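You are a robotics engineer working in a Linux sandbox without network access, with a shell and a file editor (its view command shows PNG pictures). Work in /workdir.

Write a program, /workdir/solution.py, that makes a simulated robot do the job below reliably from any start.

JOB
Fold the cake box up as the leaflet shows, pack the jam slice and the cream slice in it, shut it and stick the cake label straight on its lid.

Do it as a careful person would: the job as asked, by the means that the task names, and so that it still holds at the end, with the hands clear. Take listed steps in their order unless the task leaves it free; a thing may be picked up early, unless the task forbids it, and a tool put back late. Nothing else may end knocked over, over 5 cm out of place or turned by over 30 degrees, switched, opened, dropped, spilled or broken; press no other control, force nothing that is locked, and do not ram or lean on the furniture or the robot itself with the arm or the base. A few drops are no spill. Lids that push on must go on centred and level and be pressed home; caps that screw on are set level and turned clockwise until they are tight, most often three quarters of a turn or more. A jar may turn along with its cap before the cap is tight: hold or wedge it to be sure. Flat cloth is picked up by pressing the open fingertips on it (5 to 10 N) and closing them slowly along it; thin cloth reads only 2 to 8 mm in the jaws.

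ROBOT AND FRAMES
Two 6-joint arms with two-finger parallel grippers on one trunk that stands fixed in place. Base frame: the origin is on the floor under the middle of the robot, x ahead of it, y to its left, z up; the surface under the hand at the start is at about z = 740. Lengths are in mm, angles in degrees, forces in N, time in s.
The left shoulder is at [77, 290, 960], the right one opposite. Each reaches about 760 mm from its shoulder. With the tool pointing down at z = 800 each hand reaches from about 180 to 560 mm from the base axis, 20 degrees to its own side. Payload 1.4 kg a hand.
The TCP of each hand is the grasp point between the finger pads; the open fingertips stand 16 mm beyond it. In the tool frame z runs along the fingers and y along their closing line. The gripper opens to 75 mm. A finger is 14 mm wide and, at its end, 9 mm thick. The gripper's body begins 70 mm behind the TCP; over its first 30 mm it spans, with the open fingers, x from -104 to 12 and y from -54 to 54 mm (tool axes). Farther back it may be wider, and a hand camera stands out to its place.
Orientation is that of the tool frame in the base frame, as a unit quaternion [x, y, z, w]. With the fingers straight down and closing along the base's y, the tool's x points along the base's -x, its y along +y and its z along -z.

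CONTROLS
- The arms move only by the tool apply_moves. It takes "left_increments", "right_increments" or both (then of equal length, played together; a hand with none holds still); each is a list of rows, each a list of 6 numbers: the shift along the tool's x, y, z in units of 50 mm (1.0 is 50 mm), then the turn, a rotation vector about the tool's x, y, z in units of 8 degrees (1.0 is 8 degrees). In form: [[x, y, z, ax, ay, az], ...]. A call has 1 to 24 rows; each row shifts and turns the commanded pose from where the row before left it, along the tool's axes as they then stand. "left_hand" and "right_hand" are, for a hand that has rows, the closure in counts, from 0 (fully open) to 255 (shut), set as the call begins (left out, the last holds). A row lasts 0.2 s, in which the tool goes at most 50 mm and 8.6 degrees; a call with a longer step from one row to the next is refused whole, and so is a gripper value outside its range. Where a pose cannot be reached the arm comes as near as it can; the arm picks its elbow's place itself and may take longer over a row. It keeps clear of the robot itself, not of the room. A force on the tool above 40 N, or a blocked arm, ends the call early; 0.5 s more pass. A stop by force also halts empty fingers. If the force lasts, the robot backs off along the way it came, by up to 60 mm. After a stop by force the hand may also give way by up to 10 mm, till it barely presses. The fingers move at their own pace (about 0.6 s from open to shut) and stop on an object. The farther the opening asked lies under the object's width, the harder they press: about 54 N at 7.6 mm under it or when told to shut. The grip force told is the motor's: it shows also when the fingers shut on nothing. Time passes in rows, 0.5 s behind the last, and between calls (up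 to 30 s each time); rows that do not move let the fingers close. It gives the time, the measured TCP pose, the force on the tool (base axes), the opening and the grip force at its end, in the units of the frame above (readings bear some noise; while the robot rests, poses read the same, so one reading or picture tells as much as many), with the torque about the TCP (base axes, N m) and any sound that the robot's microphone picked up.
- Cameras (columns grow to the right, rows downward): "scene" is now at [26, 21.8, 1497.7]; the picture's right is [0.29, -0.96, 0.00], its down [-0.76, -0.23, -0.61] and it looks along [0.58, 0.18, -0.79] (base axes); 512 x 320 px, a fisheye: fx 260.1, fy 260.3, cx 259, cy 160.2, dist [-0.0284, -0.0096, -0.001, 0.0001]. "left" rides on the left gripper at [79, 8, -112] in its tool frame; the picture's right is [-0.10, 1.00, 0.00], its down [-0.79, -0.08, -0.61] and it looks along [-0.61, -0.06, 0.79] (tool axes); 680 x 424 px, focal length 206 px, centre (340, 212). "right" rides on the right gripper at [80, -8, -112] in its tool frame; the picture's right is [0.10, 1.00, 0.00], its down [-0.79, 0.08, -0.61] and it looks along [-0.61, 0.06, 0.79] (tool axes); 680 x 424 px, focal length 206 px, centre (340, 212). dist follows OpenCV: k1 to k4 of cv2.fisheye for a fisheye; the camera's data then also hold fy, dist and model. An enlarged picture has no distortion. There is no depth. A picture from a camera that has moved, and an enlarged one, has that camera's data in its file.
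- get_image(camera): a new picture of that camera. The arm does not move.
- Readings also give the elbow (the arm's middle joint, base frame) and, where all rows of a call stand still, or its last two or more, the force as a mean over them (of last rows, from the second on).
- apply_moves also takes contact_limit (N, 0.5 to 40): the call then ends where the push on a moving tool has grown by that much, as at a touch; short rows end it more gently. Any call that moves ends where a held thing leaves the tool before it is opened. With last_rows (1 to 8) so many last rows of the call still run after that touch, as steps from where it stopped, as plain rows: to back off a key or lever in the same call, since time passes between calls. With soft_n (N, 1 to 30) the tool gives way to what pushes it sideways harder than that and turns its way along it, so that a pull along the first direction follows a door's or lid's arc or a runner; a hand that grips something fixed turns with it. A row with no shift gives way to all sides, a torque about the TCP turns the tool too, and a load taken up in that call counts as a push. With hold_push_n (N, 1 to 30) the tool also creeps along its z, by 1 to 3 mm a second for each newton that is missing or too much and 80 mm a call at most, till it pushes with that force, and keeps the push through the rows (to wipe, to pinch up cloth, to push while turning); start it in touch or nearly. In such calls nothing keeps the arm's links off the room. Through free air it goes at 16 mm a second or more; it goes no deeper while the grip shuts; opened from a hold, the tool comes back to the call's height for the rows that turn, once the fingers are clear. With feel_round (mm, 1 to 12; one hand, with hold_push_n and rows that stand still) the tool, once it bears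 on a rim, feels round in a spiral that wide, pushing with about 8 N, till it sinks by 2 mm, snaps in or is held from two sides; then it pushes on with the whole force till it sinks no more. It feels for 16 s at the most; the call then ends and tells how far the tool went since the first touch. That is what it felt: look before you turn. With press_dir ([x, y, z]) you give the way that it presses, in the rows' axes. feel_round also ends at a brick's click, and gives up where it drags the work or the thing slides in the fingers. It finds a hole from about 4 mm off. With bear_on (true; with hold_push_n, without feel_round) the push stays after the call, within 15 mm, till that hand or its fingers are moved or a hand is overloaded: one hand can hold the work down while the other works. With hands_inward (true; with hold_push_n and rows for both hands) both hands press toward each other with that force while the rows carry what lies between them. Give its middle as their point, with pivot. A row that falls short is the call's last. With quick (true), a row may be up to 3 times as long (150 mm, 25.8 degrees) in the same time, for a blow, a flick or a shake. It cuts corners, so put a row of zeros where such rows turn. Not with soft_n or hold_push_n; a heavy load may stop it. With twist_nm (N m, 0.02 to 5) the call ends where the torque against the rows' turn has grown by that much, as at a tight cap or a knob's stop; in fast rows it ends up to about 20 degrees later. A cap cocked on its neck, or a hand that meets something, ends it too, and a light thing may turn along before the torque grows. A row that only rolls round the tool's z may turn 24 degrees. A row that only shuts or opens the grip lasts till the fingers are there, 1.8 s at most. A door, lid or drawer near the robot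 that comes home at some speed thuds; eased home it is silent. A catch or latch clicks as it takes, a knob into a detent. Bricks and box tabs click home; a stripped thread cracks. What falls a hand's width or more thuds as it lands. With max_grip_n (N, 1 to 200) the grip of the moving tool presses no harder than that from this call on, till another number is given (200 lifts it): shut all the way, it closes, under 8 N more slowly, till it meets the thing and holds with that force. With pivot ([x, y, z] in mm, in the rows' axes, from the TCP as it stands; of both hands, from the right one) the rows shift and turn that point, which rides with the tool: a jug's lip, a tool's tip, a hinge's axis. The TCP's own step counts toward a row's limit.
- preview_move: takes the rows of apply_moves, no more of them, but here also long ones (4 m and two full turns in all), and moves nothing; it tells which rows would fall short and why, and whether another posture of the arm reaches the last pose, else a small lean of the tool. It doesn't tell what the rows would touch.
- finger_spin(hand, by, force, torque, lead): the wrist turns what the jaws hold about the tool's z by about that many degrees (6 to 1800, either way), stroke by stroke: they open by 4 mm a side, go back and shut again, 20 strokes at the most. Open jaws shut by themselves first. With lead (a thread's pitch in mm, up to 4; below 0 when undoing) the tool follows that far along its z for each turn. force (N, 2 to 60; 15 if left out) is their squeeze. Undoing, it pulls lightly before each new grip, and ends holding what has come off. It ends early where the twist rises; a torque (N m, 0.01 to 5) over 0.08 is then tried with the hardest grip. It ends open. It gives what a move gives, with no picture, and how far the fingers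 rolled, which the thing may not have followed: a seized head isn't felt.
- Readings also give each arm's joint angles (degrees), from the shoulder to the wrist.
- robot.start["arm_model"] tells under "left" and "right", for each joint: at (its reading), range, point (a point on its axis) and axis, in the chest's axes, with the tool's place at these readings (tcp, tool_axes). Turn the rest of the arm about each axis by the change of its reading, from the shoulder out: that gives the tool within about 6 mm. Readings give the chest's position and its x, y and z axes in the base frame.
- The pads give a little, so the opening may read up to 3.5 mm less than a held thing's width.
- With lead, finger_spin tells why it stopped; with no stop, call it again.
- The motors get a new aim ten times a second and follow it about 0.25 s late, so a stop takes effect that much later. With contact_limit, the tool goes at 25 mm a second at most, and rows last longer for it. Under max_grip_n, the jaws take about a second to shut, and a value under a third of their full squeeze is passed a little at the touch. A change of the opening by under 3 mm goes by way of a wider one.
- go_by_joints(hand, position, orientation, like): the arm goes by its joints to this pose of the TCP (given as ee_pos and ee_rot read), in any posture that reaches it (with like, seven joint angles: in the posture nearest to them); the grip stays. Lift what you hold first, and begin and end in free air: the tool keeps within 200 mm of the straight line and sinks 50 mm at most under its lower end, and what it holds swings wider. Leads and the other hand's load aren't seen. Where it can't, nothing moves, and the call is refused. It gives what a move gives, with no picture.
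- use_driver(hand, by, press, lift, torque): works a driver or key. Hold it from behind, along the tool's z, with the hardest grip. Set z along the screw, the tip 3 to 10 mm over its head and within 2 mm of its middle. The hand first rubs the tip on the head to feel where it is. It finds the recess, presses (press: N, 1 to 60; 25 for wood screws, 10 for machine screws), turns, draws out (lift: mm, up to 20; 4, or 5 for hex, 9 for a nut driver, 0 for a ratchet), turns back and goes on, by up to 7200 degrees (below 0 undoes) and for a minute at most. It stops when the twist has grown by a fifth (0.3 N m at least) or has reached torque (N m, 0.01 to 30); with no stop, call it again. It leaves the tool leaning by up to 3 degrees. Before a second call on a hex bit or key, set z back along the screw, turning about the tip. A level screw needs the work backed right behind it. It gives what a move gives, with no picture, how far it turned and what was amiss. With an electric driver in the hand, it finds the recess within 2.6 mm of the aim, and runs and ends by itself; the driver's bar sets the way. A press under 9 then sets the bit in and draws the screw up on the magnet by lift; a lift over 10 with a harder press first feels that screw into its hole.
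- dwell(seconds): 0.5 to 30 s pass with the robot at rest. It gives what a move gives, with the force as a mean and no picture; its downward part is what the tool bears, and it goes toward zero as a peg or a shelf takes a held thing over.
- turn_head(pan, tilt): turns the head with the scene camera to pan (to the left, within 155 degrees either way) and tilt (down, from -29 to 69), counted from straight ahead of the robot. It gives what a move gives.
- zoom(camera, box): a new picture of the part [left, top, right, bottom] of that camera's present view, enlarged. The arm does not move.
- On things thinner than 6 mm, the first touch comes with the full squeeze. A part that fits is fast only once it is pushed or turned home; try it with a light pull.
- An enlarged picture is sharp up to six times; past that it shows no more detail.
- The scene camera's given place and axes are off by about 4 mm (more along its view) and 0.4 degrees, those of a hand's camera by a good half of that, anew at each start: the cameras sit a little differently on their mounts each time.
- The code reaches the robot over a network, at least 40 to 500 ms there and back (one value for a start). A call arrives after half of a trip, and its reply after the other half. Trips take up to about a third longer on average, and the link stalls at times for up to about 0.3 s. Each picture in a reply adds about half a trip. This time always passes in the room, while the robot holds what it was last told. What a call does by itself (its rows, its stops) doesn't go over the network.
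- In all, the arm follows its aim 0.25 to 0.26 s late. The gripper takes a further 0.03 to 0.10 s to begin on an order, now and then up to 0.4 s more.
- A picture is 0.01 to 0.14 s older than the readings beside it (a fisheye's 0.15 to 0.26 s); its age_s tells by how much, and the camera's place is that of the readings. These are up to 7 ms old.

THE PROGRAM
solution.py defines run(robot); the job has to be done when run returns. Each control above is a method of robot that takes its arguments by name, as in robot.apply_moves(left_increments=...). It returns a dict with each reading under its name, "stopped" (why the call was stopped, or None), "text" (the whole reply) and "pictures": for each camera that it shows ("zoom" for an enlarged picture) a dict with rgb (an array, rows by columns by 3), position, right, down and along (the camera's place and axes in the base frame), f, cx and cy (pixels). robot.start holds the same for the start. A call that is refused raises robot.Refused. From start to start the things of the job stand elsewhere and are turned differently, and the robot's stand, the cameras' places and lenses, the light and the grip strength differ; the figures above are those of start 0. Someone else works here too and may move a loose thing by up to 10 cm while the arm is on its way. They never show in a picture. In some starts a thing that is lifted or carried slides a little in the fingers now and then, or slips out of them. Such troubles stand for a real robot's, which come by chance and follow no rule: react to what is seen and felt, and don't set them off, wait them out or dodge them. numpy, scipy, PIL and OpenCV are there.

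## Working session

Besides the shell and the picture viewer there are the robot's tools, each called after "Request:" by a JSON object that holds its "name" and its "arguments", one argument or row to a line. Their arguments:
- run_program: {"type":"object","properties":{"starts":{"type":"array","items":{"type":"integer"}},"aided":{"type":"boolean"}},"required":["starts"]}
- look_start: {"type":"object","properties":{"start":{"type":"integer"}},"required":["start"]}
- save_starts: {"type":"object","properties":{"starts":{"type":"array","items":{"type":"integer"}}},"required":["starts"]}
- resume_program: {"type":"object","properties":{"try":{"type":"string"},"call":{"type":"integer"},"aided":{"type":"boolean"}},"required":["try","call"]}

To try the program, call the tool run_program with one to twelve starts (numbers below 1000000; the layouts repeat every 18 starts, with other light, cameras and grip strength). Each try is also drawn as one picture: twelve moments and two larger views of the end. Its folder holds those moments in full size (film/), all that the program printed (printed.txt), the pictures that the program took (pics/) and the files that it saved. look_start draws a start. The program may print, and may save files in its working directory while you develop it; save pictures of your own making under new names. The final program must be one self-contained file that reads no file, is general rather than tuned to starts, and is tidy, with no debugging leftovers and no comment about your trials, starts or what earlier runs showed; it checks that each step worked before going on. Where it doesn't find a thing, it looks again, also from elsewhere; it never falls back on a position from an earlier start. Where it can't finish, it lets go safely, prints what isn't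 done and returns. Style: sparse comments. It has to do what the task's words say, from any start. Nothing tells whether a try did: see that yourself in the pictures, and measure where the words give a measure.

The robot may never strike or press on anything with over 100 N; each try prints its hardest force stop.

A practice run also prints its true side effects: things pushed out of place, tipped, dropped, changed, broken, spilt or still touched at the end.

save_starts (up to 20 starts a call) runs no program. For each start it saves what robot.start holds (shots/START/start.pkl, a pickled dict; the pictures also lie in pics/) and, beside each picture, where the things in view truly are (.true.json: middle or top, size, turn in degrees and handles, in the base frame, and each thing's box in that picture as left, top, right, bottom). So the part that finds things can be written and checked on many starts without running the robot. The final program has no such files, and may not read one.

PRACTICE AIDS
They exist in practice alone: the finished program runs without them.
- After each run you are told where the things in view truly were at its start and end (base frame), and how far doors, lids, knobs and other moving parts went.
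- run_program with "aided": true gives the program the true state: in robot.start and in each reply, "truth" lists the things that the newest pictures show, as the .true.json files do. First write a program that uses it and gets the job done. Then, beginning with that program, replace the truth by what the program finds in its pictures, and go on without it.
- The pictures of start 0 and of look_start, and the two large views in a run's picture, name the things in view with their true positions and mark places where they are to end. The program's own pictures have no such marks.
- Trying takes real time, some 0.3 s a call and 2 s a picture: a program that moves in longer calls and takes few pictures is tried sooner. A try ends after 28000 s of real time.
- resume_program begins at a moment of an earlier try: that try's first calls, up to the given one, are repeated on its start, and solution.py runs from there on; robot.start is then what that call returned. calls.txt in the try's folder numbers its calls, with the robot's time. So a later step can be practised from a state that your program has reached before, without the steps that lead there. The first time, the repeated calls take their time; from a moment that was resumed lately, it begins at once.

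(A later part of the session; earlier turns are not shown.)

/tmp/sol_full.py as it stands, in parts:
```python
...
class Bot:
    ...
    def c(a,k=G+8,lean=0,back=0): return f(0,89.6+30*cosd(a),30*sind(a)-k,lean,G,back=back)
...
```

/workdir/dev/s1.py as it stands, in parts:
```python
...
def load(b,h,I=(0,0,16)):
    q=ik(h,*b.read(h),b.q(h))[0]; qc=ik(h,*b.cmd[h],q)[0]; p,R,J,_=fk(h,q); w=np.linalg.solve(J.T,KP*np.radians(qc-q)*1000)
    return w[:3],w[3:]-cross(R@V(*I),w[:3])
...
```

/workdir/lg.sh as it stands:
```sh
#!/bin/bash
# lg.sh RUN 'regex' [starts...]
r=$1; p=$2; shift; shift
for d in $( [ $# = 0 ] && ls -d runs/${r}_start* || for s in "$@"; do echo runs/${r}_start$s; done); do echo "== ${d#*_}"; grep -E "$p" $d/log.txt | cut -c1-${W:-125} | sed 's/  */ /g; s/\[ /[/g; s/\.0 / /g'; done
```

Request:
{"name": "run_program", "arguments": {
  "starts": [0,2,5,10,14,3],
  "aided": true
}}

```text
start 0: the program ran to its end; ended at 211 s after 136 calls; force stops 0; side effects: bx box left side is still touched; picture: runs/079_start0/film.png
truly, at the start (base frame, mm): cake box middle [426.0, -38.0, 741.0], turned -120.0 degrees; jam slice middle [343.0, 174.0, 753.0], turned -146.0 degrees; cake box inside top [430.0, -40.0, 742.0], turned -120.0 degrees; cream slice middle [386.0, 272.0, 753.0], turned -6.0 degrees; cake label middle [473.0, -425.0, 815.0], turned -106.0 degrees; cake box right wall top middle [357.0, -160.0, 741.0], turned to -0.0 degrees (shut 90.0, open 0.0); cake box right inner wall middle [343.0, -184.0, 741.0], turned to -0.0 degrees (shut 90.0, open 0.0); cake box right outer wall middle [371.0, -135.0, 741.0], turned to -0.0 degrees (shut 90.0, open 0.0); cake box right back ear middle [436.0, -162.0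, 741.0], turned to 0.0 degrees (shut 90.0, open 0.0); cake box right front ear middle [314.0, -93.0, 741.0], turned to -0.0 degrees (shut 90.0, open 0.0); cake box left front ear middle [416.0, 86.0, 741.0], turned to -0.0 degrees (shut 90.0, open 0.0); cake box front wall middle [364.0, -2.0, 741.0], turned to 0.0 degrees (shut 90.0, open 0.0); cake box right lid wing middle [504.0, -193.0, 741.0], turned to 0.0 degrees (shut 90.0, open 0.0); cake box back wall middle [489.0, -73.0, 741.0], turned to -0.0 degrees (shut 90.0, open 0.0); cake box left outer wall middle [481.0, 60.0, 741.0], turned to -0.0 degrees (shut 90.0, open 0.0); cake box left wall top middle [495.0, 84.0, 741.0], turned to -0.0 degrees (shut 90.0, open 0.0)
truly, at the end (base frame, mm): cake box middle [346.0, -14.0, 741.0], turned -92.0 degrees; jam slice middle [424.0, 378.0, 753.0], turned -180.0 degrees; cake box inside top [350.0, -14.0, 742.0], turned -92.0 degrees; cream slice middle [471.0, 281.0, 753.0], turned -8.0 degrees; cake label middle [473.0, -425.0, 815.0], turned -106.0 degrees; cake box left outer wall middle [350.0, 98.0, 741.0], turned to 0.1 degrees (shut 90.0, open 0.0); cake box left front ear middle [279.0, 92.0, 741.0], turned to 0.1 degrees (shut 90.0, open 0.0); cake box left wall top middle [351.0, 126.0, 742.0], turned to 18.4 degrees (shut 90.0, open 0.0); cake box left inner wall middle [352.0, 152.0, 753.0], turned to 5.1 degrees (shut 90.0, open 0.0); cake box left back ear middle [420.0, 87.0, 741.0], turned to 0.1 degrees (shut 90.0, open 0.0); cake box front wall middle [274.0, -11.0, 741.0], turned to 0.3 degrees (shut 90.0, open 0.0); cake box back wall middle [418.0, -16.0, 741.0], turned to -0.0 degrees (shut 90.0, open 0.0); cake box left lid wing middle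 [493.0, 77.0, 741.0], turned to 0.0 degrees (shut 90.0, open 0.0); cake box lid middle [488.0, -19.0, 741.0], turned to 0.1 degrees (shut 90.0, open 0.0); cake box right front ear middle [272.0, -114.0, 741.0], turned to 0.1 degrees (shut 90.0, open 0.0); cake box right outer wall middle [342.0, -126.0, 742.0], turned to 0.8 degrees (shut 90.0, open 0.0)
truly, parts that move: cake box right wall top turns from 90 (shut) to 0 (open) degrees: -0 at the start, -0 to 150.7 on the way, 78.6 at the end; cake box right inner wall turns from 90 (shut) to 0 (open) degrees: -0 at the start, -3.1 to 15 on the way, 1.4 at the end; cake box right outer wall turns from 90 (shut) to 0 (open) degrees: -0 at the start, -0 to 0.9 on the way, 0.8 at the end; cake box right back ear turns from 90 (shut) to 0 (open) degrees: 0 at the start, 0 to 0.1 on the way, 0.1 at the end; cake box right front ear turns from 90 (shut) to 0 (open) degrees: -0 at the start, -0 to 0.1 on the way, 0.1 at the end; cake box left front ear turns from 90 (shut) to 0 (open) degrees: -0 at the start, -0 to 0.1 on the way, 0.1 at the end; cake box front wall turns from 90 (shut) to 0 (open) degrees: 0 at the start, 0 to 0.3 on the way, 0.3 at the end; cake box right lid wing turns from 90 (shut) to 0 (open) degrees: 0 at the start, 0 to 0.1 on the way, 0.1 at the end
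136 RuntimeError('lift') main:672 prepare:668 sideflap:410 lift:404

start 2: the program ran to its end; ended at 640 s after 409 calls; force stops 0; side effects: none; picture: runs/079_start2/film.png
truly, at the start (base frame, mm): cake box middle [313.0, -47.0, 741.0], turned -83.0 degrees; jam slice middle [420.0, 278.0, 753.0], turned -59.0 degrees; cake box inside top [317.0, -47.0, 742.0], turned -83.0 degrees; cream slice middle [436.0, 150.0, 753.0], turned 60.0 degrees; cake label middle [436.0, -386.0, 815.0], turned -119.0 degrees; cake box left inner wall middle [293.0, 120.0, 741.0], turned to -0.0 degrees (shut 90.0, open 0.0); cake box left wall top middle [297.0, 92.0, 741.0], turned to -0.0 degrees (shut 90.0, open 0.0); cake box left outer wall middle [300.0, 64.0, 741.0], turned to -0.0 degrees (shut 90.0, open 0.0); cake box left back ear middle [371.0, 64.0, 741.0], turned to 0.0 degrees (shut 90.0, open 0.0); cake box left front ear middle [231.0, 47.0, 741.0], turned to -0.0 degrees (shut 90.0, open 0.0); cake box right outer wall middle [327.0, -158.0, 741.0], turned to -0.0 degrees (shut 90.0, open 0.0); cake box left lid wing middle [445.0, 66.0, 741.0], turned to 0.0 degrees (shut 90.0, open 0.0); cake box right front ear middle [256.0, -158.0, 741.0], turned to -0.0 degrees (shut 90.0, open 0.0); cake box right wall top middle [330.0, -186.0, 741.0], turned to -0.0 degrees (shut 90.0, open 0.0); cake box right back ear middle [395.0, -141.0, 741.0], turned to 0.0 degrees (shut 90.0, open 0.0); cake box front wall middle [242.0, -56.0, 741.0], turned to 0.0 degrees (shut 90.0, open 0.0)
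truly, at the end (base frame, mm): cake box middle [466.0, -58.0, 741.0], turned -108.0 degrees; jam slice middle [398.0, 328.0, 753.0], turned 0.0 degrees; cake box inside top [470.0, -59.0, 742.0], turned -108.0 degrees; cream slice middle [506.0, 328.0, 753.0], turned 180.0 degrees; cake label middle [436.0, -386.0, 815.0], turned -119.0 degrees; cake box right wall top middle [438.0, -143.0, 794.0], turned to 61.0 degrees (shut 90.0, open 0.0); cake box right front ear middle [413.0, -129.0, 766.0], turned to 88.6 degrees (shut 90.0, open 0.0); cake box right outer wall middle [438.0, -142.0, 767.0], turned to 83.3 degrees (shut 90.0, open 0.0); cake box right inner wall middle [446.0, -118.0, 788.0], turned to 53.7 degrees (shut 90.0, open 0.0); label feeder middle [478.0, -409.0, 777.0], turned -119.0 degrees; cake box right back ear middle [470.0, -148.0, 769.0], turned to 87.4 degrees (shut 90.0, open 0.0); cake box right lid wing middle [531.0, -161.0, 826.0], turned to 91.1 degrees (shut 90.0, open 0.0); cake box front wall middle [421.0, -43.0, 767.0], turned to 86.8 degrees (shut 90.0, open 0.0); cake box left front ear middle [463.0, 48.0, 766.0], turned to 33.9 degrees (shut 90.0, open 0.0); cake box left inner wall middle [512.0, 79.0, 770.0], turned to 0.7 degrees (shut 90.0, open 0.0); cake box back wall middle [516.0, -74.0, 766.0], turned to 76.4 degrees (shut 90.0, open 0.0)
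truly, parts that move: cake box left inner wall turns from 90 (shut) to 0 (open) degrees: -0 at the start, -1.6 to 13.7 on the way, 0.7 at the end; cake box left wall top turns from 90 (shut) to 0 (open) degrees: -0 at the start, -0 to 149.3 on the way, 76.2 at the end; cake box left outer wall turns from 90 (shut) to 0 (open) degrees: -0 at the start, -7.4 to 11.9 on the way, 0 at the end; cake box left back ear turns from 90 (shut) to 0 (open) degrees: 0 at the start, -37.7 to 146.3 on the way, 73.7 at the end; cake box left front ear turns from 90 (shut) to 0 (open) degrees: -0 at the start, -51.8 to 147.5 on the way, 33.9 at the end; cake box right outer wall turns from 90 (shut) to 0 (open) degrees: -0 at the start, -3.9 to 90.4 on the way, 83.3 at the end; cake box left lid wing turns from 90 (shut) to 0 (open) degrees: 0 at the start, 0 to 168.2 on the way, 86.6 at the end; cake box right front ear turns from 90 (shut) to 0 (open) degrees: -0 at the start, -51.8 to 146.7 on the way, 88.6 at the end
409 RuntimeError('low=0.001') main:672 rest:678 need:535

start 5: the program ran to its end; ended at 526 s after 336 calls; force stops 0; side effects: none; picture: runs/079_start5/film.png
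truly, at the start (base frame, mm): cake box middle [320.0, -40.0, 741.0], turned -117.0 degrees; jam slice middle [238.0, 159.0, 753.0], turned -88.0 degrees; cake box inside top [323.0, -42.0, 742.0], turned -117.0 degrees; cream slice middle [375.0, 386.0, 753.0], turned 69.0 degrees; cake label middle [353.0, -340.0, 815.0], turned -98.0 degrees; cake box left inner wall middle [397.0, 109.0, 741.0], turned to -0.0 degrees (shut 90.0, open 0.0); cake box left wall top middle [384.0, 85.0, 741.0], turned to -0.0 degrees (shut 90.0, open 0.0); cake box left front ear middle [305.0, 84.0, 741.0], turned to -0.0 degrees (shut 90.0, open 0.0); cake box left outer wall middle [371.0, 60.0, 741.0], turned to -0.0 degrees (shut 90.0, open 0.0); cake box right back ear middle [335.0, -164.0, 741.0], turned to 0.0 degrees (shut 90.0, open 0.0); cake box right outer wall middle [269.0, -139.0, 741.0], turned to -0.0 degrees (shut 90.0, open 0.0); cake box right wall top middle [256.0, -165.0, 741.0], turned to -0.0 degrees (shut 90.0, open 0.0); cake box left back ear middle [430.0, 20.0, 741.0], turned to 0.0 degrees (shut 90.0, open 0.0); cake box right inner wall middle [243.0, -189.0, 741.0], turned to -0.0 degrees (shut 90.0, open 0.0); cake box back wall middle [384.0, -73.0, 741.0], turned to -0.0 degrees (shut 90.0, open 0.0); cake box right lid wing middle [403.0, -192.0, 741.0], turned to 0.0 degrees (shut 90.0, open 0.0)
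truly, at the end (base frame, mm): cake box middle [307.0, -25.0, 770.0], turned -76.0 degrees; jam slice middle [472.0, 331.0, 753.0], turned 0.0 degrees; cake box inside top [311.0, -24.0, 768.0], turned -76.0 degrees; cream slice middle [375.0, 386.0, 753.0], turned 69.0 degrees; cake label middle [353.0, -340.0, 815.0], turned -98.0 degrees; label feeder middle [401.0, -347.0, 777.0], turned -98.0 degrees; cake box right front ear middle [321.0, -108.0, 810.0], turned to 88.9 degrees (shut 90.0, open 0.0); cake box left inner wall middle [287.0, 127.0, 791.0], turned to -1.5 degrees (shut 90.0, open 0.0); cake box right wall top middle [360.0, -100.0, 811.0], turned to 76.0 degrees (shut 90.0, open 0.0); cake box right outer wall middle [344.0, -105.0, 790.0], turned to 87.8 degrees (shut 90.0, open 0.0); cake box left wall top middle [275.0, 110.0, 772.0], turned to 61.9 degrees (shut 90.0, open 0.0); cake box right inner wall middle [344.0, -83.0, 797.0], turned to 62.5 degrees (shut 90.0, open 0.0); cake box right back ear middle [374.0, -95.0, 770.0], turned to 88.4 degrees (shut 90.0, open 0.0); cake box left front ear middle [278.0, 59.0, 810.0], turned to 75.0 degrees (shut 90.0, open 0.0); cake box left outer wall middle [280.0, 84.0, 770.0], turned to 1.1 degrees (shut 90.0, open 0.0); cake box left back ear middle [334.0, 86.0, 760.0], turned to 25.3 degrees (shut 90.0, open 0.0)
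truly, parts that move: cake box left inner wall turns from 90 (shut) to 0 (open) degrees: -0 at the start, -1.6 to 14.8 on the way, -1.5 at the end; cake box left wall top turns from 90 (shut) to 0 (open) degrees: -0 at the start, -0 to 146.7 on the way, 61.9 at the end; cake box left front ear turns from 90 (shut) to 0 (open) degrees: -0 at the start, -43.6 to 147.3 on the way, 75 at the end; cake box left outer wall turns from 90 (shut) to 0 (open) degrees: -0 at the start, -3.2 to 2.3 on the way, 1.1 at the end; cake box right back ear turns from 90 (shut) to 0 (open) degrees: 0 at the start, -19.2 to 147.1 on the way, 88.4 at the end; cake box right outer wall turns from 90 (shut) to 0 (open) degrees: -0 at the start, -1 to 90 on the way, 87.8 at the end; cake box right wall top turns from 90 (shut) to 0 (open) degrees: -0 at the start, -0 to 149.8 on the way, 76 at the end; cake box left back ear turns from 90 (shut) to 0 (open) degrees: 0 at the start, -37.5 to 147.1 on the way, 25.3 at the end
336 RuntimeError('riw=62.5') main:672 rest:677 need:535

start 10: the program ran to its end; ended at 602 s after 406 calls; force stops 0; side effects: none; picture: runs/079_start10/film.png
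truly, at the start (base frame, mm): cake box middle [427.0, -31.0, 741.0], turned -57.0 degrees; jam slice middle [444.0, 286.0, 753.0], turned -169.0 degrees; cake box inside top [430.0, -29.0, 742.0], turned -57.0 degrees; cream slice middle [578.0, 171.0, 755.0], turned -43.0 degrees; cake label middle [336.0, -307.0, 815.0], turned -120.0 degrees; cake box right front ear middle [424.0, -156.0, 741.0], turned to -0.0 degrees (shut 90.0, open 0.0); cake box front wall middle [367.0, -70.0, 741.0], turned to -0.0 degrees (shut 90.0, open 0.0); label feeder middle [378.0, -331.0, 777.0], turned -120.0 degrees; cake box right outer wall middle [488.0, -125.0, 741.0], turned to -0.0 degrees (shut 90.0, open 0.0); cake box right wall top middle [503.0, -149.0, 741.0], turned to -0.0 degrees (shut 90.0, open 0.0); cake box right inner wall middle [518.0, -172.0, 741.0], turned to -0.0 degrees (shut 90.0, open 0.0); cake box left front ear middle [312.0, 17.0, 741.0], turned to -0.0 degrees (shut 90.0, open 0.0); cake box right back ear middle [542.0, -80.0, 741.0], turned to 0.0 degrees (shut 90.0, open 0.0); cake box back wall middle [488.0, 8.0, 741.0], turned to -0.0 degrees (shut 90.0, open 0.0); cake box left outer wall middle [366.0, 63.0, 741.0], turned to 0.0 degrees (shut 90.0, open 0.0); cake box left wall top middle [351.0, 87.0, 741.0], turned to -0.0 degrees (shut 90.0, open 0.0)
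truly, at the end (base frame, mm): cake box middle [450.0, -11.0, 741.0], turned -85.0 degrees; jam slice middle [399.0, 382.0, 753.0], turned 180.0 degrees; cake box inside top [454.0, -11.0, 742.0], turned -85.0 degrees; cream slice middle [497.0, 339.0, 753.0], turned 1.0 degrees; cake label middle [336.0, -307.0, 815.0], turned -120.0 degrees; label feeder middle [378.0, -331.0, 777.0], turned -120.0 degrees; cake box left inner wall middle [439.0, 128.0, 778.0], turned to 2.2 degrees (shut 90.0, open 0.0); cake box left wall top middle [439.0, 126.0, 750.0], turned to 74.8 degrees (shut 90.0, open 0.0); cake box right wall top middle [457.0, -95.0, 793.0], turned to 87.1 degrees (shut 90.0, open 0.0); cake box left front ear middle [416.0, 75.0, 765.0], turned to 74.5 degrees (shut 90.0, open 0.0); cake box right outer wall middle [457.0, -97.0, 767.0], turned to 89.4 degrees (shut 90.0, open 0.0); cake box right inner wall middle [456.0, -92.0, 768.0], turned to 92.1 degrees (shut 90.0, open 0.0); cake box left outer wall middle [441.0, 100.0, 744.0], turned to 7.6 degrees (shut 90.0, open 0.0); cake box left back ear middle [482.0, 84.0, 770.0], turned to 62.9 degrees (shut 90.0, open 0.0); cake box right back ear middle [493.0, -92.0, 771.0], turned to 89.2 degrees (shut 90.0, open 0.0); cake box front wall middle [404.0, -15.0, 767.0], turned to 89.2 degrees (shut 90.0, open 0.0)
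truly, parts that move: cake box right front ear turns from 90 (shut) to 0 (open) degrees: -0 at the start, -52.2 to 144.9 on the way, 89.4 at the end; cake box front wall turns from 90 (shut) to 0 (open) degrees: -0 at the start, -0 to 157.3 on the way, 89.2 at the end; cake box right outer wall turns from 90 (shut) to 0 (open) degrees: -0 at the start, -3.6 to 90.3 on the way, 89.4 at the end; cake box right wall top turns from 90 (shut) to 0 (open) degrees: -0 at the start, -0 to 143.8 on the way, 87.1 at the end; cake box right inner wall turns from 90 (shut) to 0 (open) degrees: -0 at the start, -0 to 104 on the way, 92.1 at the end; cake box left front ear turns from 90 (shut) to 0 (open) degrees: -0 at the start, -52.2 to 146.4 on the way, 74.5 at the end; cake box right back ear turns from 90 (shut) to 0 (open) degrees: 0 at the start, -38.1 to 146.4 on the way, 89.2 at the end; cake box back wall turns from 90 (shut) to 0 (open) degrees: -0 at the start, -0 to 153.3 on the way, 67.7 at the end
406 RuntimeError('low=7.6') main:672 rest:678 need:535

start 14: the program ran to its end; ended at 177 s after 104 calls; force stops 0; side effects: bx box left side is still touched; picture: runs/079_start14/film.png
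truly, at the start (base frame, mm): cake box middle [442.0, 21.0, 741.0], turned -96.0 degrees; jam slice middle [642.0, 169.0, 753.0], turned 116.0 degrees; cake box inside top [446.0, 21.0, 742.0], turned -96.0 degrees; cream slice middle [507.0, 240.0, 755.0], turned -115.0 degrees; cake label middle [553.0, -289.0, 815.0], turned -89.0 degrees; cake box right front ear middle [362.0, -74.0, 741.0], turned to -0.0 degrees (shut 90.0, open 0.0); cake box left front ear middle [383.0, 131.0, 741.0], turned to -0.0 degrees (shut 90.0, open 0.0); cake box left wall top middle [456.0, 161.0, 741.0], turned to -0.0 degrees (shut 90.0, open 0.0); cake box left inner wall middle [459.0, 188.0, 741.0], turned to -0.0 degrees (shut 90.0, open 0.0); cake box left outer wall middle [454.0, 133.0, 741.0], turned to -0.0 degrees (shut 90.0, open 0.0); cake box right outer wall middle [430.0, -90.0, 741.0], turned to -0.0 degrees (shut 90.0, open 0.0); cake box right wall top middle [428.0, -118.0, 741.0], turned to -0.0 degrees (shut 90.0, open 0.0); cake box right inner wall middle [425.0, -146.0, 741.0], turned to -0.0 degrees (shut 90.0, open 0.0); cake box front wall middle [371.0, 29.0, 741.0], turned to -0.0 degrees (shut 90.0, open 0.0); cake box left back ear middle [522.0, 116.0, 741.0], turned to 0.0 degrees (shut 90.0, open 0.0); cake box right back ear middle [501.0, -89.0, 741.0], turned to 0.0 degrees (shut 90.0, open 0.0)
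truly, at the end (base frame, mm): cake box middle [441.0, 21.0, 741.0], turned -96.0 degrees; jam slice middle [481.0, 384.0, 753.0], turned 180.0 degrees; cake box inside top [445.0, 20.0, 742.0], turned -96.0 degrees; cream slice middle [376.0, 375.0, 753.0], turned 0.0 degrees; cake box left outer wall middle [453.0, 132.0, 741.0], turned to 0.0 degrees (shut 90.0, open 0.0); cake box left front ear middle [383.0, 131.0, 741.0], turned to 0.1 degrees (shut 90.0, open 0.0); cake box left wall top middle [457.0, 160.0, 742.0], turned to 16.6 degrees (shut 90.0, open 0.0); cake box left inner wall middle [459.0, 186.0, 752.0], turned to 5.3 degrees (shut 90.0, open 0.0); cake box left back ear middle [522.0, 115.0, 741.0], turned to 0.0 degrees (shut 90.0, open 0.0); cake box front wall middle [370.0, 28.0, 741.0], turned to 0.0 degrees (shut 90.0, open 0.0); cake box back wall middle [513.0, 13.0, 741.0], turned to 0.0 degrees (shut 90.0, open 0.0); cake box left lid wing middle [595.0, 101.0, 741.0], turned to 0.0 degrees (shut 90.0, open 0.0); cake box lid middle [583.0, 5.0, 741.0], turned to -0.0 degrees (shut 90.0, open 0.0); cake box right front ear middle [360.0, -74.0, 741.0], turned to -0.0 degrees (shut 90.0, open 0.0); cake box right outer wall middle [429.0, -91.0, 741.0], turned to -0.0 degrees (shut 90.0, open 0.0); cake box right back ear middle [500.0, -89.0, 741.0], turned to -0.0 degrees (shut 90.0, open 0.0)
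truly, parts that move: cake box right front ear turns from 90 (shut) to 0 (open) degrees: -0 at the start, -0 to -0 on the way, -0 at the end; cake box left front ear turns from 90 (shut) to 0 (open) degrees: -0 at the start, -0 to 0.1 on the way, 0.1 at the end; cake box left wall top turns from 90 (shut) to 0 (open) degrees: -0 at the start, -0 to 38.1 on the way, 16.6 at the end; cake box left inner wall turns from 90 (shut) to 0 (open) degrees: -0 at the start, -0 to 17.2 on the way, 5.3 at the end; cake box left outer wall turns from 90 (shut) to 0 (open) degrees: -0 at the start, -0 to -0 on the way, 0 at the end; cake box right outer wall turns from 90 (shut) to 0 (open) degrees: -0 at the start, -0 to -0 on the way, -0 at the end; cake box right wall top turns from 90 (shut) to 0 (open) degrees: -0 at the start, -0 to -0 on the way, -0 at the end; cake box right inner wall turns from 90 (shut) to 0 (open) degrees: -0 at the start, -0 to -0 on the way, -0 at the end
104 RuntimeError('lift') main:672 prepare:665 sideflap:410 lift:404

start 3: the program ran to its end; ended at 519 s after 355 calls; force stops 0; side effects: bx box right side is still touched; bx box right inner is still touched; picture: runs/079_start3/film.png
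truly, at the start (base frame, mm): cake box middle [407.0, -41.0, 741.0], turned -89.0 degrees; jam slice middle [354.0, 199.0, 753.0], turned -63.0 degrees; cake box inside top [411.0, -41.0, 742.0], turned -89.0 degrees; cream slice middle [621.0, 228.0, 753.0], turned -139.0 degrees; cake label middle [468.0, -371.0, 815.0], turned -108.0 degrees; cake box right front ear middle [339.0, -145.0, 741.0], turned to -0.0 degrees (shut 90.0, open 0.0); cake box left front ear middle [335.0, 61.0, 741.0], turned to -0.0 degrees (shut 90.0, open 0.0); cake box right outer wall middle [409.0, -153.0, 741.0], turned to -0.0 degrees (shut 90.0, open 0.0); cake box right wall top middle [409.0, -181.0, 741.0], turned to -0.0 degrees (shut 90.0, open 0.0); cake box front wall middle [335.0, -42.0, 741.0], turned to 0.0 degrees (shut 90.0, open 0.0); cake box right inner wall middle [410.0, -209.0, 741.0], turned to -0.0 degrees (shut 90.0, open 0.0); cake box left outer wall middle [405.0, 71.0, 741.0], turned to -0.0 degrees (shut 90.0, open 0.0); cake box left wall top middle [405.0, 99.0, 741.0], turned to -0.0 degrees (shut 90.0, open 0.0); cake box left inner wall middle [404.0, 127.0, 741.0], turned to -0.0 degrees (shut 90.0, open 0.0); cake box right back ear middle [479.0, -143.0, 741.0], turned to 0.0 degrees (shut 90.0, open 0.0); cake box left back ear middle [475.0, 63.0, 741.0], turned to 0.0 degrees (shut 90.0, open 0.0)
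truly, at the end (base frame, mm): cake box middle [282.0, -142.0, 807.0], turned -84.0 degrees; jam slice middle [400.0, 329.0, 753.0], turned 0.0 degrees; cake box inside top [286.0, -141.0, 806.0], turned -84.0 degrees; cream slice middle [503.0, 332.0, 753.0], turned 180.0 degrees; cake label middle [468.0, -371.0, 815.0], turned -108.0 degrees; cake box right outer wall middle [306.0, -225.0, 780.0], turned to 89.7 degrees (shut 90.0, open 0.0); cake box right inner wall middle [307.0, -222.0, 784.0], turned to 111.7 degrees (shut 90.0, open 0.0); cake box right front ear middle [281.0, -236.0, 798.0], turned to 89.3 degrees (shut 90.0, open 0.0); cake box right wall top middle [321.0, -233.0, 800.0], turned to 68.5 degrees (shut 90.0, open 0.0); cake box right back ear middle [335.0, -211.0, 767.0], turned to 89.4 degrees (shut 90.0, open 0.0); cake box front wall middle [256.0, -172.0, 849.0], turned to 77.5 degrees (shut 90.0, open 0.0); cake box back wall middle [340.0, -131.0, 799.0], turned to 72.2 degrees (shut 90.0, open 0.0); cake box right lid wing middle [417.0, -201.0, 768.0], turned to 75.3 degrees (shut 90.0, open 0.0); cake box lid middle [401.0, -124.0, 798.0], turned to -62.0 degrees (shut 90.0, open 0.0); cake box left front ear middle [265.0, -91.0, 889.0], turned to 74.6 degrees (shut 90.0, open 0.0); cake box left back ear middle [319.0, -65.0, 858.0], turned to 74.0 degrees (shut 90.0, open 0.0)
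truly, parts that move: cake box right front ear turns from 90 (shut) to 0 (open) degrees: -0 at the start, -54.9 to 146.4 on the way, 89.3 at the end; cake box left front ear turns from 90 (shut) to 0 (open) degrees: -0 at the start, -54.9 to 145.3 on the way, 74.6 at the end; cake box right outer wall turns from 90 (shut) to 0 (open) degrees: -0 at the start, -0.9 to 91 on the way, 89.7 at the end; cake box right wall top turns from 90 (shut) to 0 (open) degrees: -0 at the start, -0 to 148.6 on the way, 68.5 at the end; cake box front wall turns from 90 (shut) to 0 (open) degrees: 0 at the start, 0 to 158 on the way, 77.5 at the end; cake box right inner wall turns from 90 (shut) to 0 (open) degrees: -0 at the start, -0 to 113.8 on the way, 111.7 at the end; cake box left outer wall turns from 90 (shut) to 0 (open) degrees: -0 at the start, -12.5 to 2.2 on the way, -0.3 at the end; cake box left wall top turns from 90 (shut) to 0 (open) degrees: -0 at the start, -0 to 143.9 on the way, 51.6 at the end
355 RuntimeError('cut short') main:672 rest:678 holder:462 pin:383
```

```bash
cd /workdir; ./lg.sh 079 'lift|rest|pad' 0 14 | sed -E 's/[lr]ow=[-0-9]+ //' | tail -32; W=150 ./lg.sh 079 '^(2[5-9]|3|4)[0-9]+ .*(pull|free| 75 |tilt|down|land| [0-9]+ fw|pinch|slide|side)|\[[34][0-9][0-9]\]' 2 10 | sed -E 's/^([0-9]+) [0-9]+/\1/'
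```

```text
105 165 lift lwt=22 liw=13 | 347 -13 -91 [-180 -18 17] [0 -3 1]
RETRY pad
113 176 lift lwt=32 liw=16 | 347 -13 -91 [-175 -19 35] [0 -1 -1]
116 180 rest lwt=12 liw=4 | 347 -13 -91 [-203 -18 5] [1 1 -1]
117 184 lift lwt=25 liw=12 | 347 -13 -91 [-179 -17 18] [0 -6 1]
RETRY pad
RETRY lift 35.41360805606098
RETRY lift 33.87996941899026
RETRY lift 33.516142663493895
 rest(b,prepare(b))
 lift(b,h,back,L,(40,L,0,30,4.5)); short=O[2]+height-b.at(h,back.I)[2]
 File "solution.py", line 404, in lift
 raise RuntimeError('lift')
RuntimeError: lift
== start14
63 113 lift lwt=26 liw=16 | 442 21 -96 [-176 -19 33] [0 5 -1]
66 116 rest lwt=7 liw=2 | 442 21 -96 [-202 -18 4] [1 9 -1]
67 121 lift lwt=19 liw=10 | 442 21 -96 [-180 -18 14] [1 -1 1]
RETRY pad
RETRY lift 46.10428770918269
81 141 lift lwt=34 liw=16 | 442 21 -96 [-168 -20 34] [-2 7 0]
84 144 rest lwt=12 liw=3 | 442 21 -96 [-202 -18 4] [1 6 0]
85 149 lift lwt=24 liw=10 | 442 21 -96 [-176 -20 14] [0 1 1]
RETRY pad
RETRY lift 33.765544155738105
RETRY lift 33.16826758052027
RETRY lift 32.76305628871481
 rest(b,prepare(b))
 lift(b,h,back,L,(40,L,0,30,4.5)); short=O[2]+height-b.at(h,back.I)[2]
 File "solution.py", line 404, in lift
 raise RuntimeError('lift')
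RuntimeError: lift
== start2
276 152 fw=89 lfe=148 | 364 -14 -91 [-61 -31 27] [2 1 -2]
299 pull fw=80 bw=73 rfe=81 rbe=77 row=57 rwt=47 riw=-2 | 362 -13 -90 [109 -7 67] [1 -1 1]
305 free fw=80 bw=73 rfe=75 rbe=74 row=25 rwt=73 riw=0 | 362 -13 -90 [149 -3 9] [2 -1 -1]
306 75 fw=77 bw=70 rfe=88 rbe=88 row=86 rwt=73 riw=0 | 362 -13 -90 [90 4 44] [0 -1 0]
307 tilt fw=77 bw=70 rfe=88 rbe=88 row=86 rwt=73 riw=0 | 362 -13 -90 [91 -2 41] [2 -4 -2]
309 down fw=77 bw=69 rfe=90 rbe=89 row=89 rwt=78 riw=63 | 362 -13 -90 [87 -6 4] [1 -1 -9]
316 land fw=78 bw=69? l=-64? lfe=76 lbe=61 | 362 -13 -90 [-102 -4 45] [4 3 -15]
317 52 fw=78 bw=69? l=-64? lfe=76 lbe=34 | 362 -13 -90 [-114 9 39] [4 -2 -16]
318 40 fw=78 bw=69? l=-64? lfe=76 lbe=36 | 362 -13 -90 [-113 13 39] [6 0 -16]
319 28 fw=78 bw=69? l=-64? lfe=76 lbe=39 | 362 -13 -90 [-112 17 39] [6 -1 -18]
 [320] ['stopped in row 4 (right hand): the held thing left the tool; the commanded pose is now the measured one']
321 28 fw=78 bw=69? rfe=89 rbe=89 row=89 rwt=74 riw=88 | 363 -9 -91 [88 -5 5] [1 -1 -3]
322 18 fw=78 bw=69? rfe=89 rbe=89 row=89 rwt=74 riw=93 | 363 -9 -91 [83 -3 4] [1 0 -3]
 [323] ['stopped in row 3 (right hand): the held thing left the tool; the commanded pose is now the measured one']
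324 11 fw=78 bw=69? rfe=89 rbe=89 row=89 rwt=73 riw=102 | 364 -9 -91 [84 -4 4] [2 -2 -3]
326 pinch fw=78 bw=69? rfe=89 rbe=89 row=90 rwt=73 riw=105 | 363 -9 -91 1 [83 -4 10] [3 -3 3]
327 slide fw=78 bw=69? rfe=89 rbe=89 row=90 rwt=74 riw=106 | 361 -10 -92 [85 -9 4] [2 0 -15]
330 pinch fw=79 bw=69? rfe=89 rbe=89 row=90 rwt=73 riw=107 | 362 -11 -91 [84 -6 10] [1 0 2]
331 slide fw=79 bw=69? rfe=89 rbe=89 row=89 rwt=79 riw=102 | 362 -11 -91 [86 -8 3] [-1 1 -17]
334 pinch fw=79 bw=69? rfe=89 rbe=90 row=90 rwt=78 riw=102 | 362 -11 -91 [86 -5 11] [1 -1 1]
335 slide fw=80 bw=69? rfe=89 rbe=90 row=89 rwt=81 riw=99 | 362 -11 -91 [86 -7 3] [1 1 -12]
339 side fw=80? bw=69? rfe=89 rbe=89 row=89 rwt=81 riw=98 | 362 -11 -91 [123 -4 87] [1 -1 2]
354 pull fw=80 bw=69? lfe=75 lbe=58 low=12 lwt=84 liw=2 | 487 12 -111 44 [-128 -7 66] [5 -1 1]
360 free fw=80 bw=69? lfe=75 lbe=95 low=1 lwt=76 liw=2 | 495 2 -116 42 [-162 22 42] [4 0 -9]
361 75 fw=79 bw=69? lfe=75 lbe=108 low=1 lwt=76 liw=2 | 497 -8 -120 42 [-143 21 59] [10 -7 -1]
362 tilt fw=78 bw=69? lfe=79 lbe=79 low=3 lwt=135 liw=6 | 495 -4 -117 43 [-92 -3 42] [0 2 0]
364 down fw=60 bw=74 lfe=9 lbe=74 low=0 lwt=88 liw=2 | 500 -34 -106 13 [-92 -13 3] [1 2 -9]
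365 28 fw=60 bw=75 lfe=7 lbe=74 low=0 lwt=102 liw=2 | 500 -38 -105 11 [-87 -12 4] [0 0 -4]
366 18 fw=59 bw=75? lfe=14 lbe=74 low=0 lwt=89 liw=2 | 498 -42 -104 9 [-84 -9 5] [-1 1 -4]
367 11 fw=61 bw=75? lfe=15 lbe=74 low=0 lwt=90 liw=1 | 496 -45 -104 5 [-82 -9 4] [-2 -2 -3]
369 pinch fw=85 bw=75? lfe=31 lbe=74 low=1 lwt=84 liw=3 | 473 -43 -108 2 [-80 0 10] [-1 1 2]
371 slide fw=90 bw=75? lfe=31 lbe=74 low=-0 lwt=87 liw=1 | 469 -39 -107 [-83 -8 2] [-1 -3 -13]
374 pinch fw=92 bw=75? lfe=32 lbe=74 low=2 lwt=85 liw=2 | 470 -38 -108 1 [-84 -2 10] [-1 -6 2]
376 slide fw=92 bw=75? lfe=32 lbe=74 low=-0 lwt=88 liw=1 | 469 -36 -107 [-84 -9 1] [-1 0 -16]
379 pinch fw=92 bw=75? lfe=33 lbe=74 low=2 lwt=84 liw=3 | 470 -37 -108 1 [-83 -3 10] [-1 -4 2]
380 slide fw=92 bw=75? lfe=33 lbe=74 low=-0 lwt=88 liw=1 | 469 -35 -107 [-85 -8 2] [-1 -4 -11]
384 side fw=89 bw=75? lfe=34 lbe=74 low=0 lwt=76 liw=1 | 468 -42 -106 [-121 -6 84] [0 -3 1]
== start10
280 152 fw=90 lfe=146 | 362 -7 -89 1 [-61 -30 28] [2 0 -3]
303 pull fw=81 bw=75 rfe=81 rbe=77 row=55 rwt=44 riw=2 | 360 -6 -89 [112 -7 65] [-10 8 3]
309 free fw=81 bw=74 rfe=76 rbe=77 row=24 rwt=69 riw=5 | 359 -6 -89 [154 -5 8] [-4 1 -1]
310 75 fw=78 bw=71 rfe=87 rbe=87 row=83 rwt=71 riw=5 | 360 -6 -89 [94 3 44] [-5 1 0]
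311 tilt fw=78 bw=71 rfe=88 rbe=87 row=85 rwt=71 riw=5 | 360 -6 -89 [94 -2 41] [-3 -3 1]
313 down fw=79 bw=70 rfe=89 rbe=89 row=88 rwt=82 riw=60 | 360 -6 -89 [89 -8 4] [-2 2 -10]
320 land fw=80 bw=70? l=-63? lfe=75 lbe=66 | 360 -6 -89 [-99 -4 46] [3 3 -15]
321 52 fw=80 bw=70? l=-63? lfe=75 lbe=33 | 360 -6 -89 [-114 11 38] [4 -1 -15]
322 40 fw=80 bw=70? l=-63? lfe=75 lbe=34 | 360 -6 -89 [-114 16 39] [5 -1 -16]
323 28 fw=80 bw=70? l=-63? lfe=75 lbe=38 | 360 -6 -89 [-113 20 39] [6 1 -17]
 [324] ['stopped in row 4 (right hand): the held thing left the tool; the commanded pose is now the measured one']
325 28 fw=80 bw=70? rfe=92 rbe=92 row=90 rwt=78 riw=78 | 360 -7 -89 [88 -7 5] [-1 1 -5]
326 18 fw=80 bw=70? rfe=93 rbe=93 row=90 rwt=78 riw=89 | 361 -5 -89 [86 -6 5] [2 0 -4]
327 11 fw=80 bw=70? rfe=89 rbe=89 row=89 rwt=74 riw=104 | 361 -3 -89 [88 -6 6] [0 1 -5]
329 pinch fw=80 bw=70? rfe=89 rbe=89 row=90 rwt=78 riw=102 | 361 -4 -89 [85 -5 10] [-1 0 3]
330 slide fw=81 bw=70? rfe=90 rbe=90 row=90 rwt=84 riw=96 | 360 -4 -89 [85 -9 4] [1 0 -15]
333 pinch fw=82 bw=70? rfe=90 rbe=90 row=90 rwt=85 riw=95 | 360 -4 -89 [84 -7 10] [0 1 2]
 [334] ['heard: click']
334 slide fw=82 bw=70? rfe=89 rbe=89 row=90 rwt=88 riw=93 | 359 -4 -90 [86 -10 3] [-1 2 -18]
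338 side fw=82 bw=70? rfe=89 rbe=89 row=89 rwt=87 riw=92 | 359 -4 -89 [122 -7 87] [-2 3 2]
353 pull fw=82 bw=68? lfe=79 lbe=67 low=47 lwt=57 liw=-1 | 453 64 -85 1 [-117 -16 64] [-1 -3 1]
359 free fw=89 bw=68? lfe=119 lbe=67 low=20 lwt=75 liw=3 | 447 66 -81 [-147 0 10] [1 0 -1]
360 75 fw=89 bw=68 lfe=80 lbe=67 low=20 lwt=75 liw=3 | 459 14 -72 21 [-87 -8 38] [1 2 1]
361 tilt fw=89 bw=68 lfe=79 lbe=67 low=18 lwt=75 liw=3 | 458 15 -72 28 [-89 -14 39] [0 0 -2]
363 down fw=89 bw=68? lfe=77 lbe=63 low=1 lwt=76 liw=3 | 459 5 -77 1 [-91 -23 2] [3 6 -11]
364 28 fw=89 bw=68? lfe=75 lbe=63 low=0 lwt=86 liw=5 | 459 7 -79 [-84 -19 2] [0 4 -5]
365 18 fw=89 bw=68? lfe=75 lbe=63 low=0 lwt=97 liw=1 | 458 3 -80 [-79 -18 2] [-4 0 -4]
366 11 fw=89 bw=68? lfe=75 lbe=63 low=0 lwt=90 liw=2 | 457 1 -81 [-78 -17 2] [-4 1 -4]
368 pinch fw=89 bw=68? lfe=75 lbe=63 low=2 lwt=86 liw=2 | 449 4 -84 [-83 -18 5] [-2 -1 2]
369 slide fw=89 bw=68? lfe=75 lbe=63 low=-0 lwt=88 liw=2 | 449 5 -84 [-84 -20 2] [1 5 -16]
372 pinch fw=89 bw=68? lfe=75 lbe=63 low=3 lwt=85 liw=2 | 449 8 -84 [-88 -17 6] [1 2 1]
373 slide fw=89 bw=68? lfe=75 lbe=63 low=-0 lwt=88 liw=2 | 448 9 -84 [-88 -21 2] [2 7 -19]
376 pinch fw=89 bw=68? lfe=75 lbe=63 low=3 lwt=85 liw=3 | 449 8 -84 [-86 -17 6] [-1 0 2]
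377 slide fw=89 bw=68? lfe=75 lbe=63 low=-0 lwt=88 liw=2 | 448 8 -84 [-88 -20 2] [0 3 -14]
381 side fw=89 bw=68? lfe=74 lbe=63 low=8 lwt=75 liw=2 | 450 4 -83 [-122 -16 81] [-2 -1 3]
```

```bash
cd /workdir && cat dev/tr.py; cat > dev/bx.py <<'E'
import pickle,sys
r,lo,hi=sys.argv[1].split(':'); a,s=r.split('/')
H=pickle.load(open(f'/workdir/runs/{a}_start{s}/hist.pkl','rb'))
for n,name,kw,cmd,rep,pics in H:
    if int(lo)<=n<=int(hi):
        T={t['name']:t for t in rep.get('truth',[])}; c=T.get('cake box',{})
        print(n,name[:5],''.join(k[0] for k in kw if k.endswith('ments')),[int(x) for x in c.get('centre',())],c.get('yaw'),c.get('tilt',''),'L',[int(x) for x in rep.get('left_ee_pos',())],rep.get('left_finger_gap'),'R',[int(x) for x in rep.get('right_ee_pos',())],rep.get('right_finger_gap'),rep['stopped'] or '')
E
python3 dev/bx.py 079/10:336:353; python3 dev/bx.py 079/3:344:355; W=150 ./lg.sh 079 '^(2[5-9]|3|4)[0-9]+ .*(down|land| 28 fw|slide|side)|\[[34][0-9][0-9]\]' 3 5 | sed -E 's/^([0-9]+) [0-9]+/\1/'; cat /tmp/dry_all.txt | grep -v "grip\|done"
```

```text
import sys,pickle,numpy as np
run,lo,hi=sys.argv[1].split(':'); H=pickle.load(open('/workdir/runs/'+run.replace('/','_start')+'/hist.pkl','rb')); names=sys.argv[2:]
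for n,name,kw,cmd,r,pics in H:
    if int(lo)<=n<=int(hi):
        T={''.join(w[0] for w in t['name'].replace('cake box ','').split()):t for t in r.get('truth',[])}; c=T.get('cb',{})
        print(n,name[:5],''.join(k[0] for k in kw if 'incr' in k),c.get('centre'),c.get('yaw'),c.get('tilt'),*[f"{k}={T[k]['now']:.0f}" for k in names if k in T],r.get('left_finger_gap'),r.get('right_finger_gap'))
336 apply r [359, -4, 741] -89.0 0 L [313, 126, 760] 27.5 R [345, -83, 762] 17.6 
337 apply r [359, -4, 741] -89.0 0 L [313, 126, 760] 27.5 R [346, -82, 843] 17.4 
338 get_i  [359, -4, 741] -89.0 0 L [] None R [] None 
339 apply l [371, -26, 758] -87.0 22 L [357, 85, 875] 27.6 R [347, -83, 843] 17.4 
340 apply lr [372, -26, 763] -87.0 28 L [293, 281, 926] 27.6 R [299, -284, 921] 17.4 
341 zoom  [372, -26, 763] -87.0 28 L [] None R [] None 
342 zoom  [372, -26, 763] -87.0 28 L [] None R [] None 
343 apply r [447, 57, 741] -84.0 0 L [294, 282, 926] 27.6 R [387, -24, 808] 0.0 
344 apply r [450, 61, 741] -84.0 0 L [294, 282, 926] 27.6 R [386, -22, 801] 0.0 
345 get_i  [451, 62, 741] -84.0 0 L [] None R [] None 
346 apply r [452, 63, 742] -84.0 1 L [294, 282, 926] 27.6 R [386, -20, 802] 0.0 
347 zoom  [452, 63, 742] -84.0 1 L [] None R [] None 
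348 apply l [452, 63, 742] -84.0 1 L [416, 222, 812] 41.9 R [387, -20, 803] 0.0 
349 apply l [452, 63, 742] -84.0 1 L [422, 220, 812] 41.9 R [387, -20, 803] 0.0 
350 get_i  [452, 63, 742] -84.0 1 L [] None R [] None 
351 apply l [452, 63, 742] -84.0 1 L [414, 222, 775] 41.9 R [387, -20, 803] 0.0 
352 apply l [452, 64, 742] -84.0 1 L [417, 209, 777] 1.2 R [388, -18, 804] 0.0 
353 apply l [453, 64, 743] -85.0 1 L [421, 174, 819] 1.1 R [388, -18, 804] 0.0 
344 apply r [360, -20, 741] -89.0 0 L [368, 92, 796] 27.8 R [351, -102, 756] 6.6 
345 apply r [360, -20, 741] -89.0 0 L [368, 92, 796] 27.9 R [352, -101, 758] 6.7 
346 apply r [361, -20, 741] -89.0 0 L [368, 92, 796] 27.9 R [353, -102, 758] 17.6 
347 apply r [349, -31, 795] -85.0 16 L [324, 116, 765] 27.6 R [347, -103, 834] 18.3 
348 get_i  [349, -31, 795] -85.0 16 L [] None R [] None 
349 apply l [345, -33, 794] -83.0 27 L [340, 93, 785] 27.6 R [347, -105, 833] 18.1 stopped in row 5 (right hand): the held thing left the tool; the commanded pose is now the measured one
350 apply lr [340, -30, 796] -79.0 30 L [364, 74, 879] 27.6 R [351, -102, 839] 18.1 
351 apply lr [278, -210, 882] -80.0 48 L [300, 282, 923] 27.6 R [298, -284, 919] 18.0 
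352 zoom  [279, -210, 882] -80.0 48 L [] None R [] None 
353 zoom  [279, -210, 882] -80.0 48 L [] None R [] None 
354 apply r [281, -142, 806] -84.0 44 L [300, 281, 923] 27.6 R [291, -226, 785] 5.6 
355 apply r [282, -143, 807] -84.0 45 L [300, 281, 923] 27.6 R [291, -227, 784] 5.6 
== start3
318 down fw=78 bw=69 rfe=89 rbe=89 row=88 rwt=81 riw=61 | 362 -15 -89 [87 -10 4] [1 3 -10]
325 land fw=79 bw=69? l=-65? lfe=73 lbe=71 | 362 -15 -89 [-94 -8 46] [-1 -1 -15]
328 28 fw=86 bw=69? l=-65? lfe=73 lbe=69 | 362 -15 -89 [-98 6 42] [1 -2 -19]
 [329] ['stopped in row 4 (right hand): the held thing left the tool; the commanded pose is now the measured one']
330 28 fw=86 bw=69? rfe=89 rbe=89 row=89 rwt=76 riw=81 | 364 -15 -90 [88 -7 4] [-1 0 -4]
 [332] ['stopped in row 3 (right hand): the held thing left the tool; the commanded pose is now the measured one']
336 slide fw=86 bw=69? rfe=89 rbe=90 row=90 rwt=70 riw=111 | 364 -17 -89 [88 -7 3] [1 0 -14]
340 slide fw=86 bw=69? rfe=89 rbe=90 row=90 rwt=68 riw=112 | 362 -19 -89 [89 -9 3] [-1 2 -18]
344 slide fw=86 bw=69? rfe=89 rbe=90 row=90 rwt=66 riw=114 | 360 -20 -89 [91 -7 3] [-2 2 -13]
348 side fw=86 bw=69? rfe=89 rbe=89 row=89 rwt=66 riw=102 | 349 -31 -85 16 [125 -12 82] [-2 5 5]
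 [349] ['stopped in row 5 (right hand): the held thing left the tool; the commanded pose is now the measured one']
 [355] ["right hand out of reach, approached as far as the arm can: row 1 (row 1: the arm would meet the robot's body; short by 16 mm and 3 degre
== start5
302 down fw=77 bw=70 rfe=89 rbe=89 row=88 rwt=77 riw=66 | 360 -13 -89 [88 -10 4] [0 1 -11]
307 land fw=77 bw=70? l=-66? lfe=76 lbe=75 | 360 -13 -89 [-92 -5 47] [0 2 -15]
310 28 fw=80 bw=70? l=-66? lfe=76 lbe=81 | 361 -13 -89 [-92 7 44] [2 3 -18]
 [311] ['stopped in row 4 (right hand): the held thing left the tool; the commanded pose is now the measured one']
312 28 fw=81 bw=70? rfe=89 rbe=89 row=89 rwt=73 riw=86 | 361 -12 -89 [90 -9 5] [1 0 -6]
 [313] ['stopped in row 4 (right hand): the held thing left the tool; the commanded pose is now the measured one']
318 slide fw=81? bw=70? rfe=89 rbe=90 row=90 rwt=70 riw=110 | 363 -14 -89 [88 -9 3] [-1 1 -14]
323 slide fw=81? bw=70? rfe=89 rbe=90 row=90 rwt=71 riw=109 | 361 -16 -88 [90 -12 2] [-1 1 -18]
327 slide fw=81? bw=70? rfe=89 rbe=90 row=90 rwt=72 riw=108 | 361 -17 -88 [92 -10 3] [-2 0 -14]
331 side fw=81 bw=70? rfe=89 rbe=88 row=88 rwt=72? riw=66 | 316 -21 -73 45 [122 -3 86] [0 -3 2]
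== 1
[358. -10.] [386. -70.] [386. -10.] left
wing 2 | left LEAN -2,L424;
== 3
[345.   21.9] [355. -70.] [360. -10.] left
== 4
[354.   55.1] [382.  -24.4] [382.    8.7] left
sideflap 1 | right LEAN -4,L407;
wing 1 | right LEAN -4,L424;
== 6
[358. -10.] [386. -70.] [386. -10.] left
sideflap 1 | arms 4,14,fing,body,L414;
wing 2 | left LEAN -2,L424;
== 8
[345.    9.5] [355. -70.] [360. -10.] left
== 9
[345.   47.4] [355.  -17.6] [360. -10.] left
wing 1 | right LEAN -2,L424;
== 11
[345. -10.] [355. -70.] [360. -10.] left
carry 1 | left LEAN -6,L611;
== 12
[345.    1.4] [355.  -63.6] [360. -10.] left
== 13
[346. -10.] [374. -70.] [374. -10.] left
sideflap 1 | left LEAN -6,L417;
carry 1 | left LEAN -4,L610;
== 15
[358. -10.] [386. -70.] [386. -10.] right
sideflap 1 | left LEAN -2,L407;
wing 2 | left LEAN -2,L424;
== 16
[362.   60.7] [390.   -4.3] [390. -10.] left
wing 1 | right LEAN -8,L424;
== 17
[345. -10.] [355. -70.] [360. -10.] left
```

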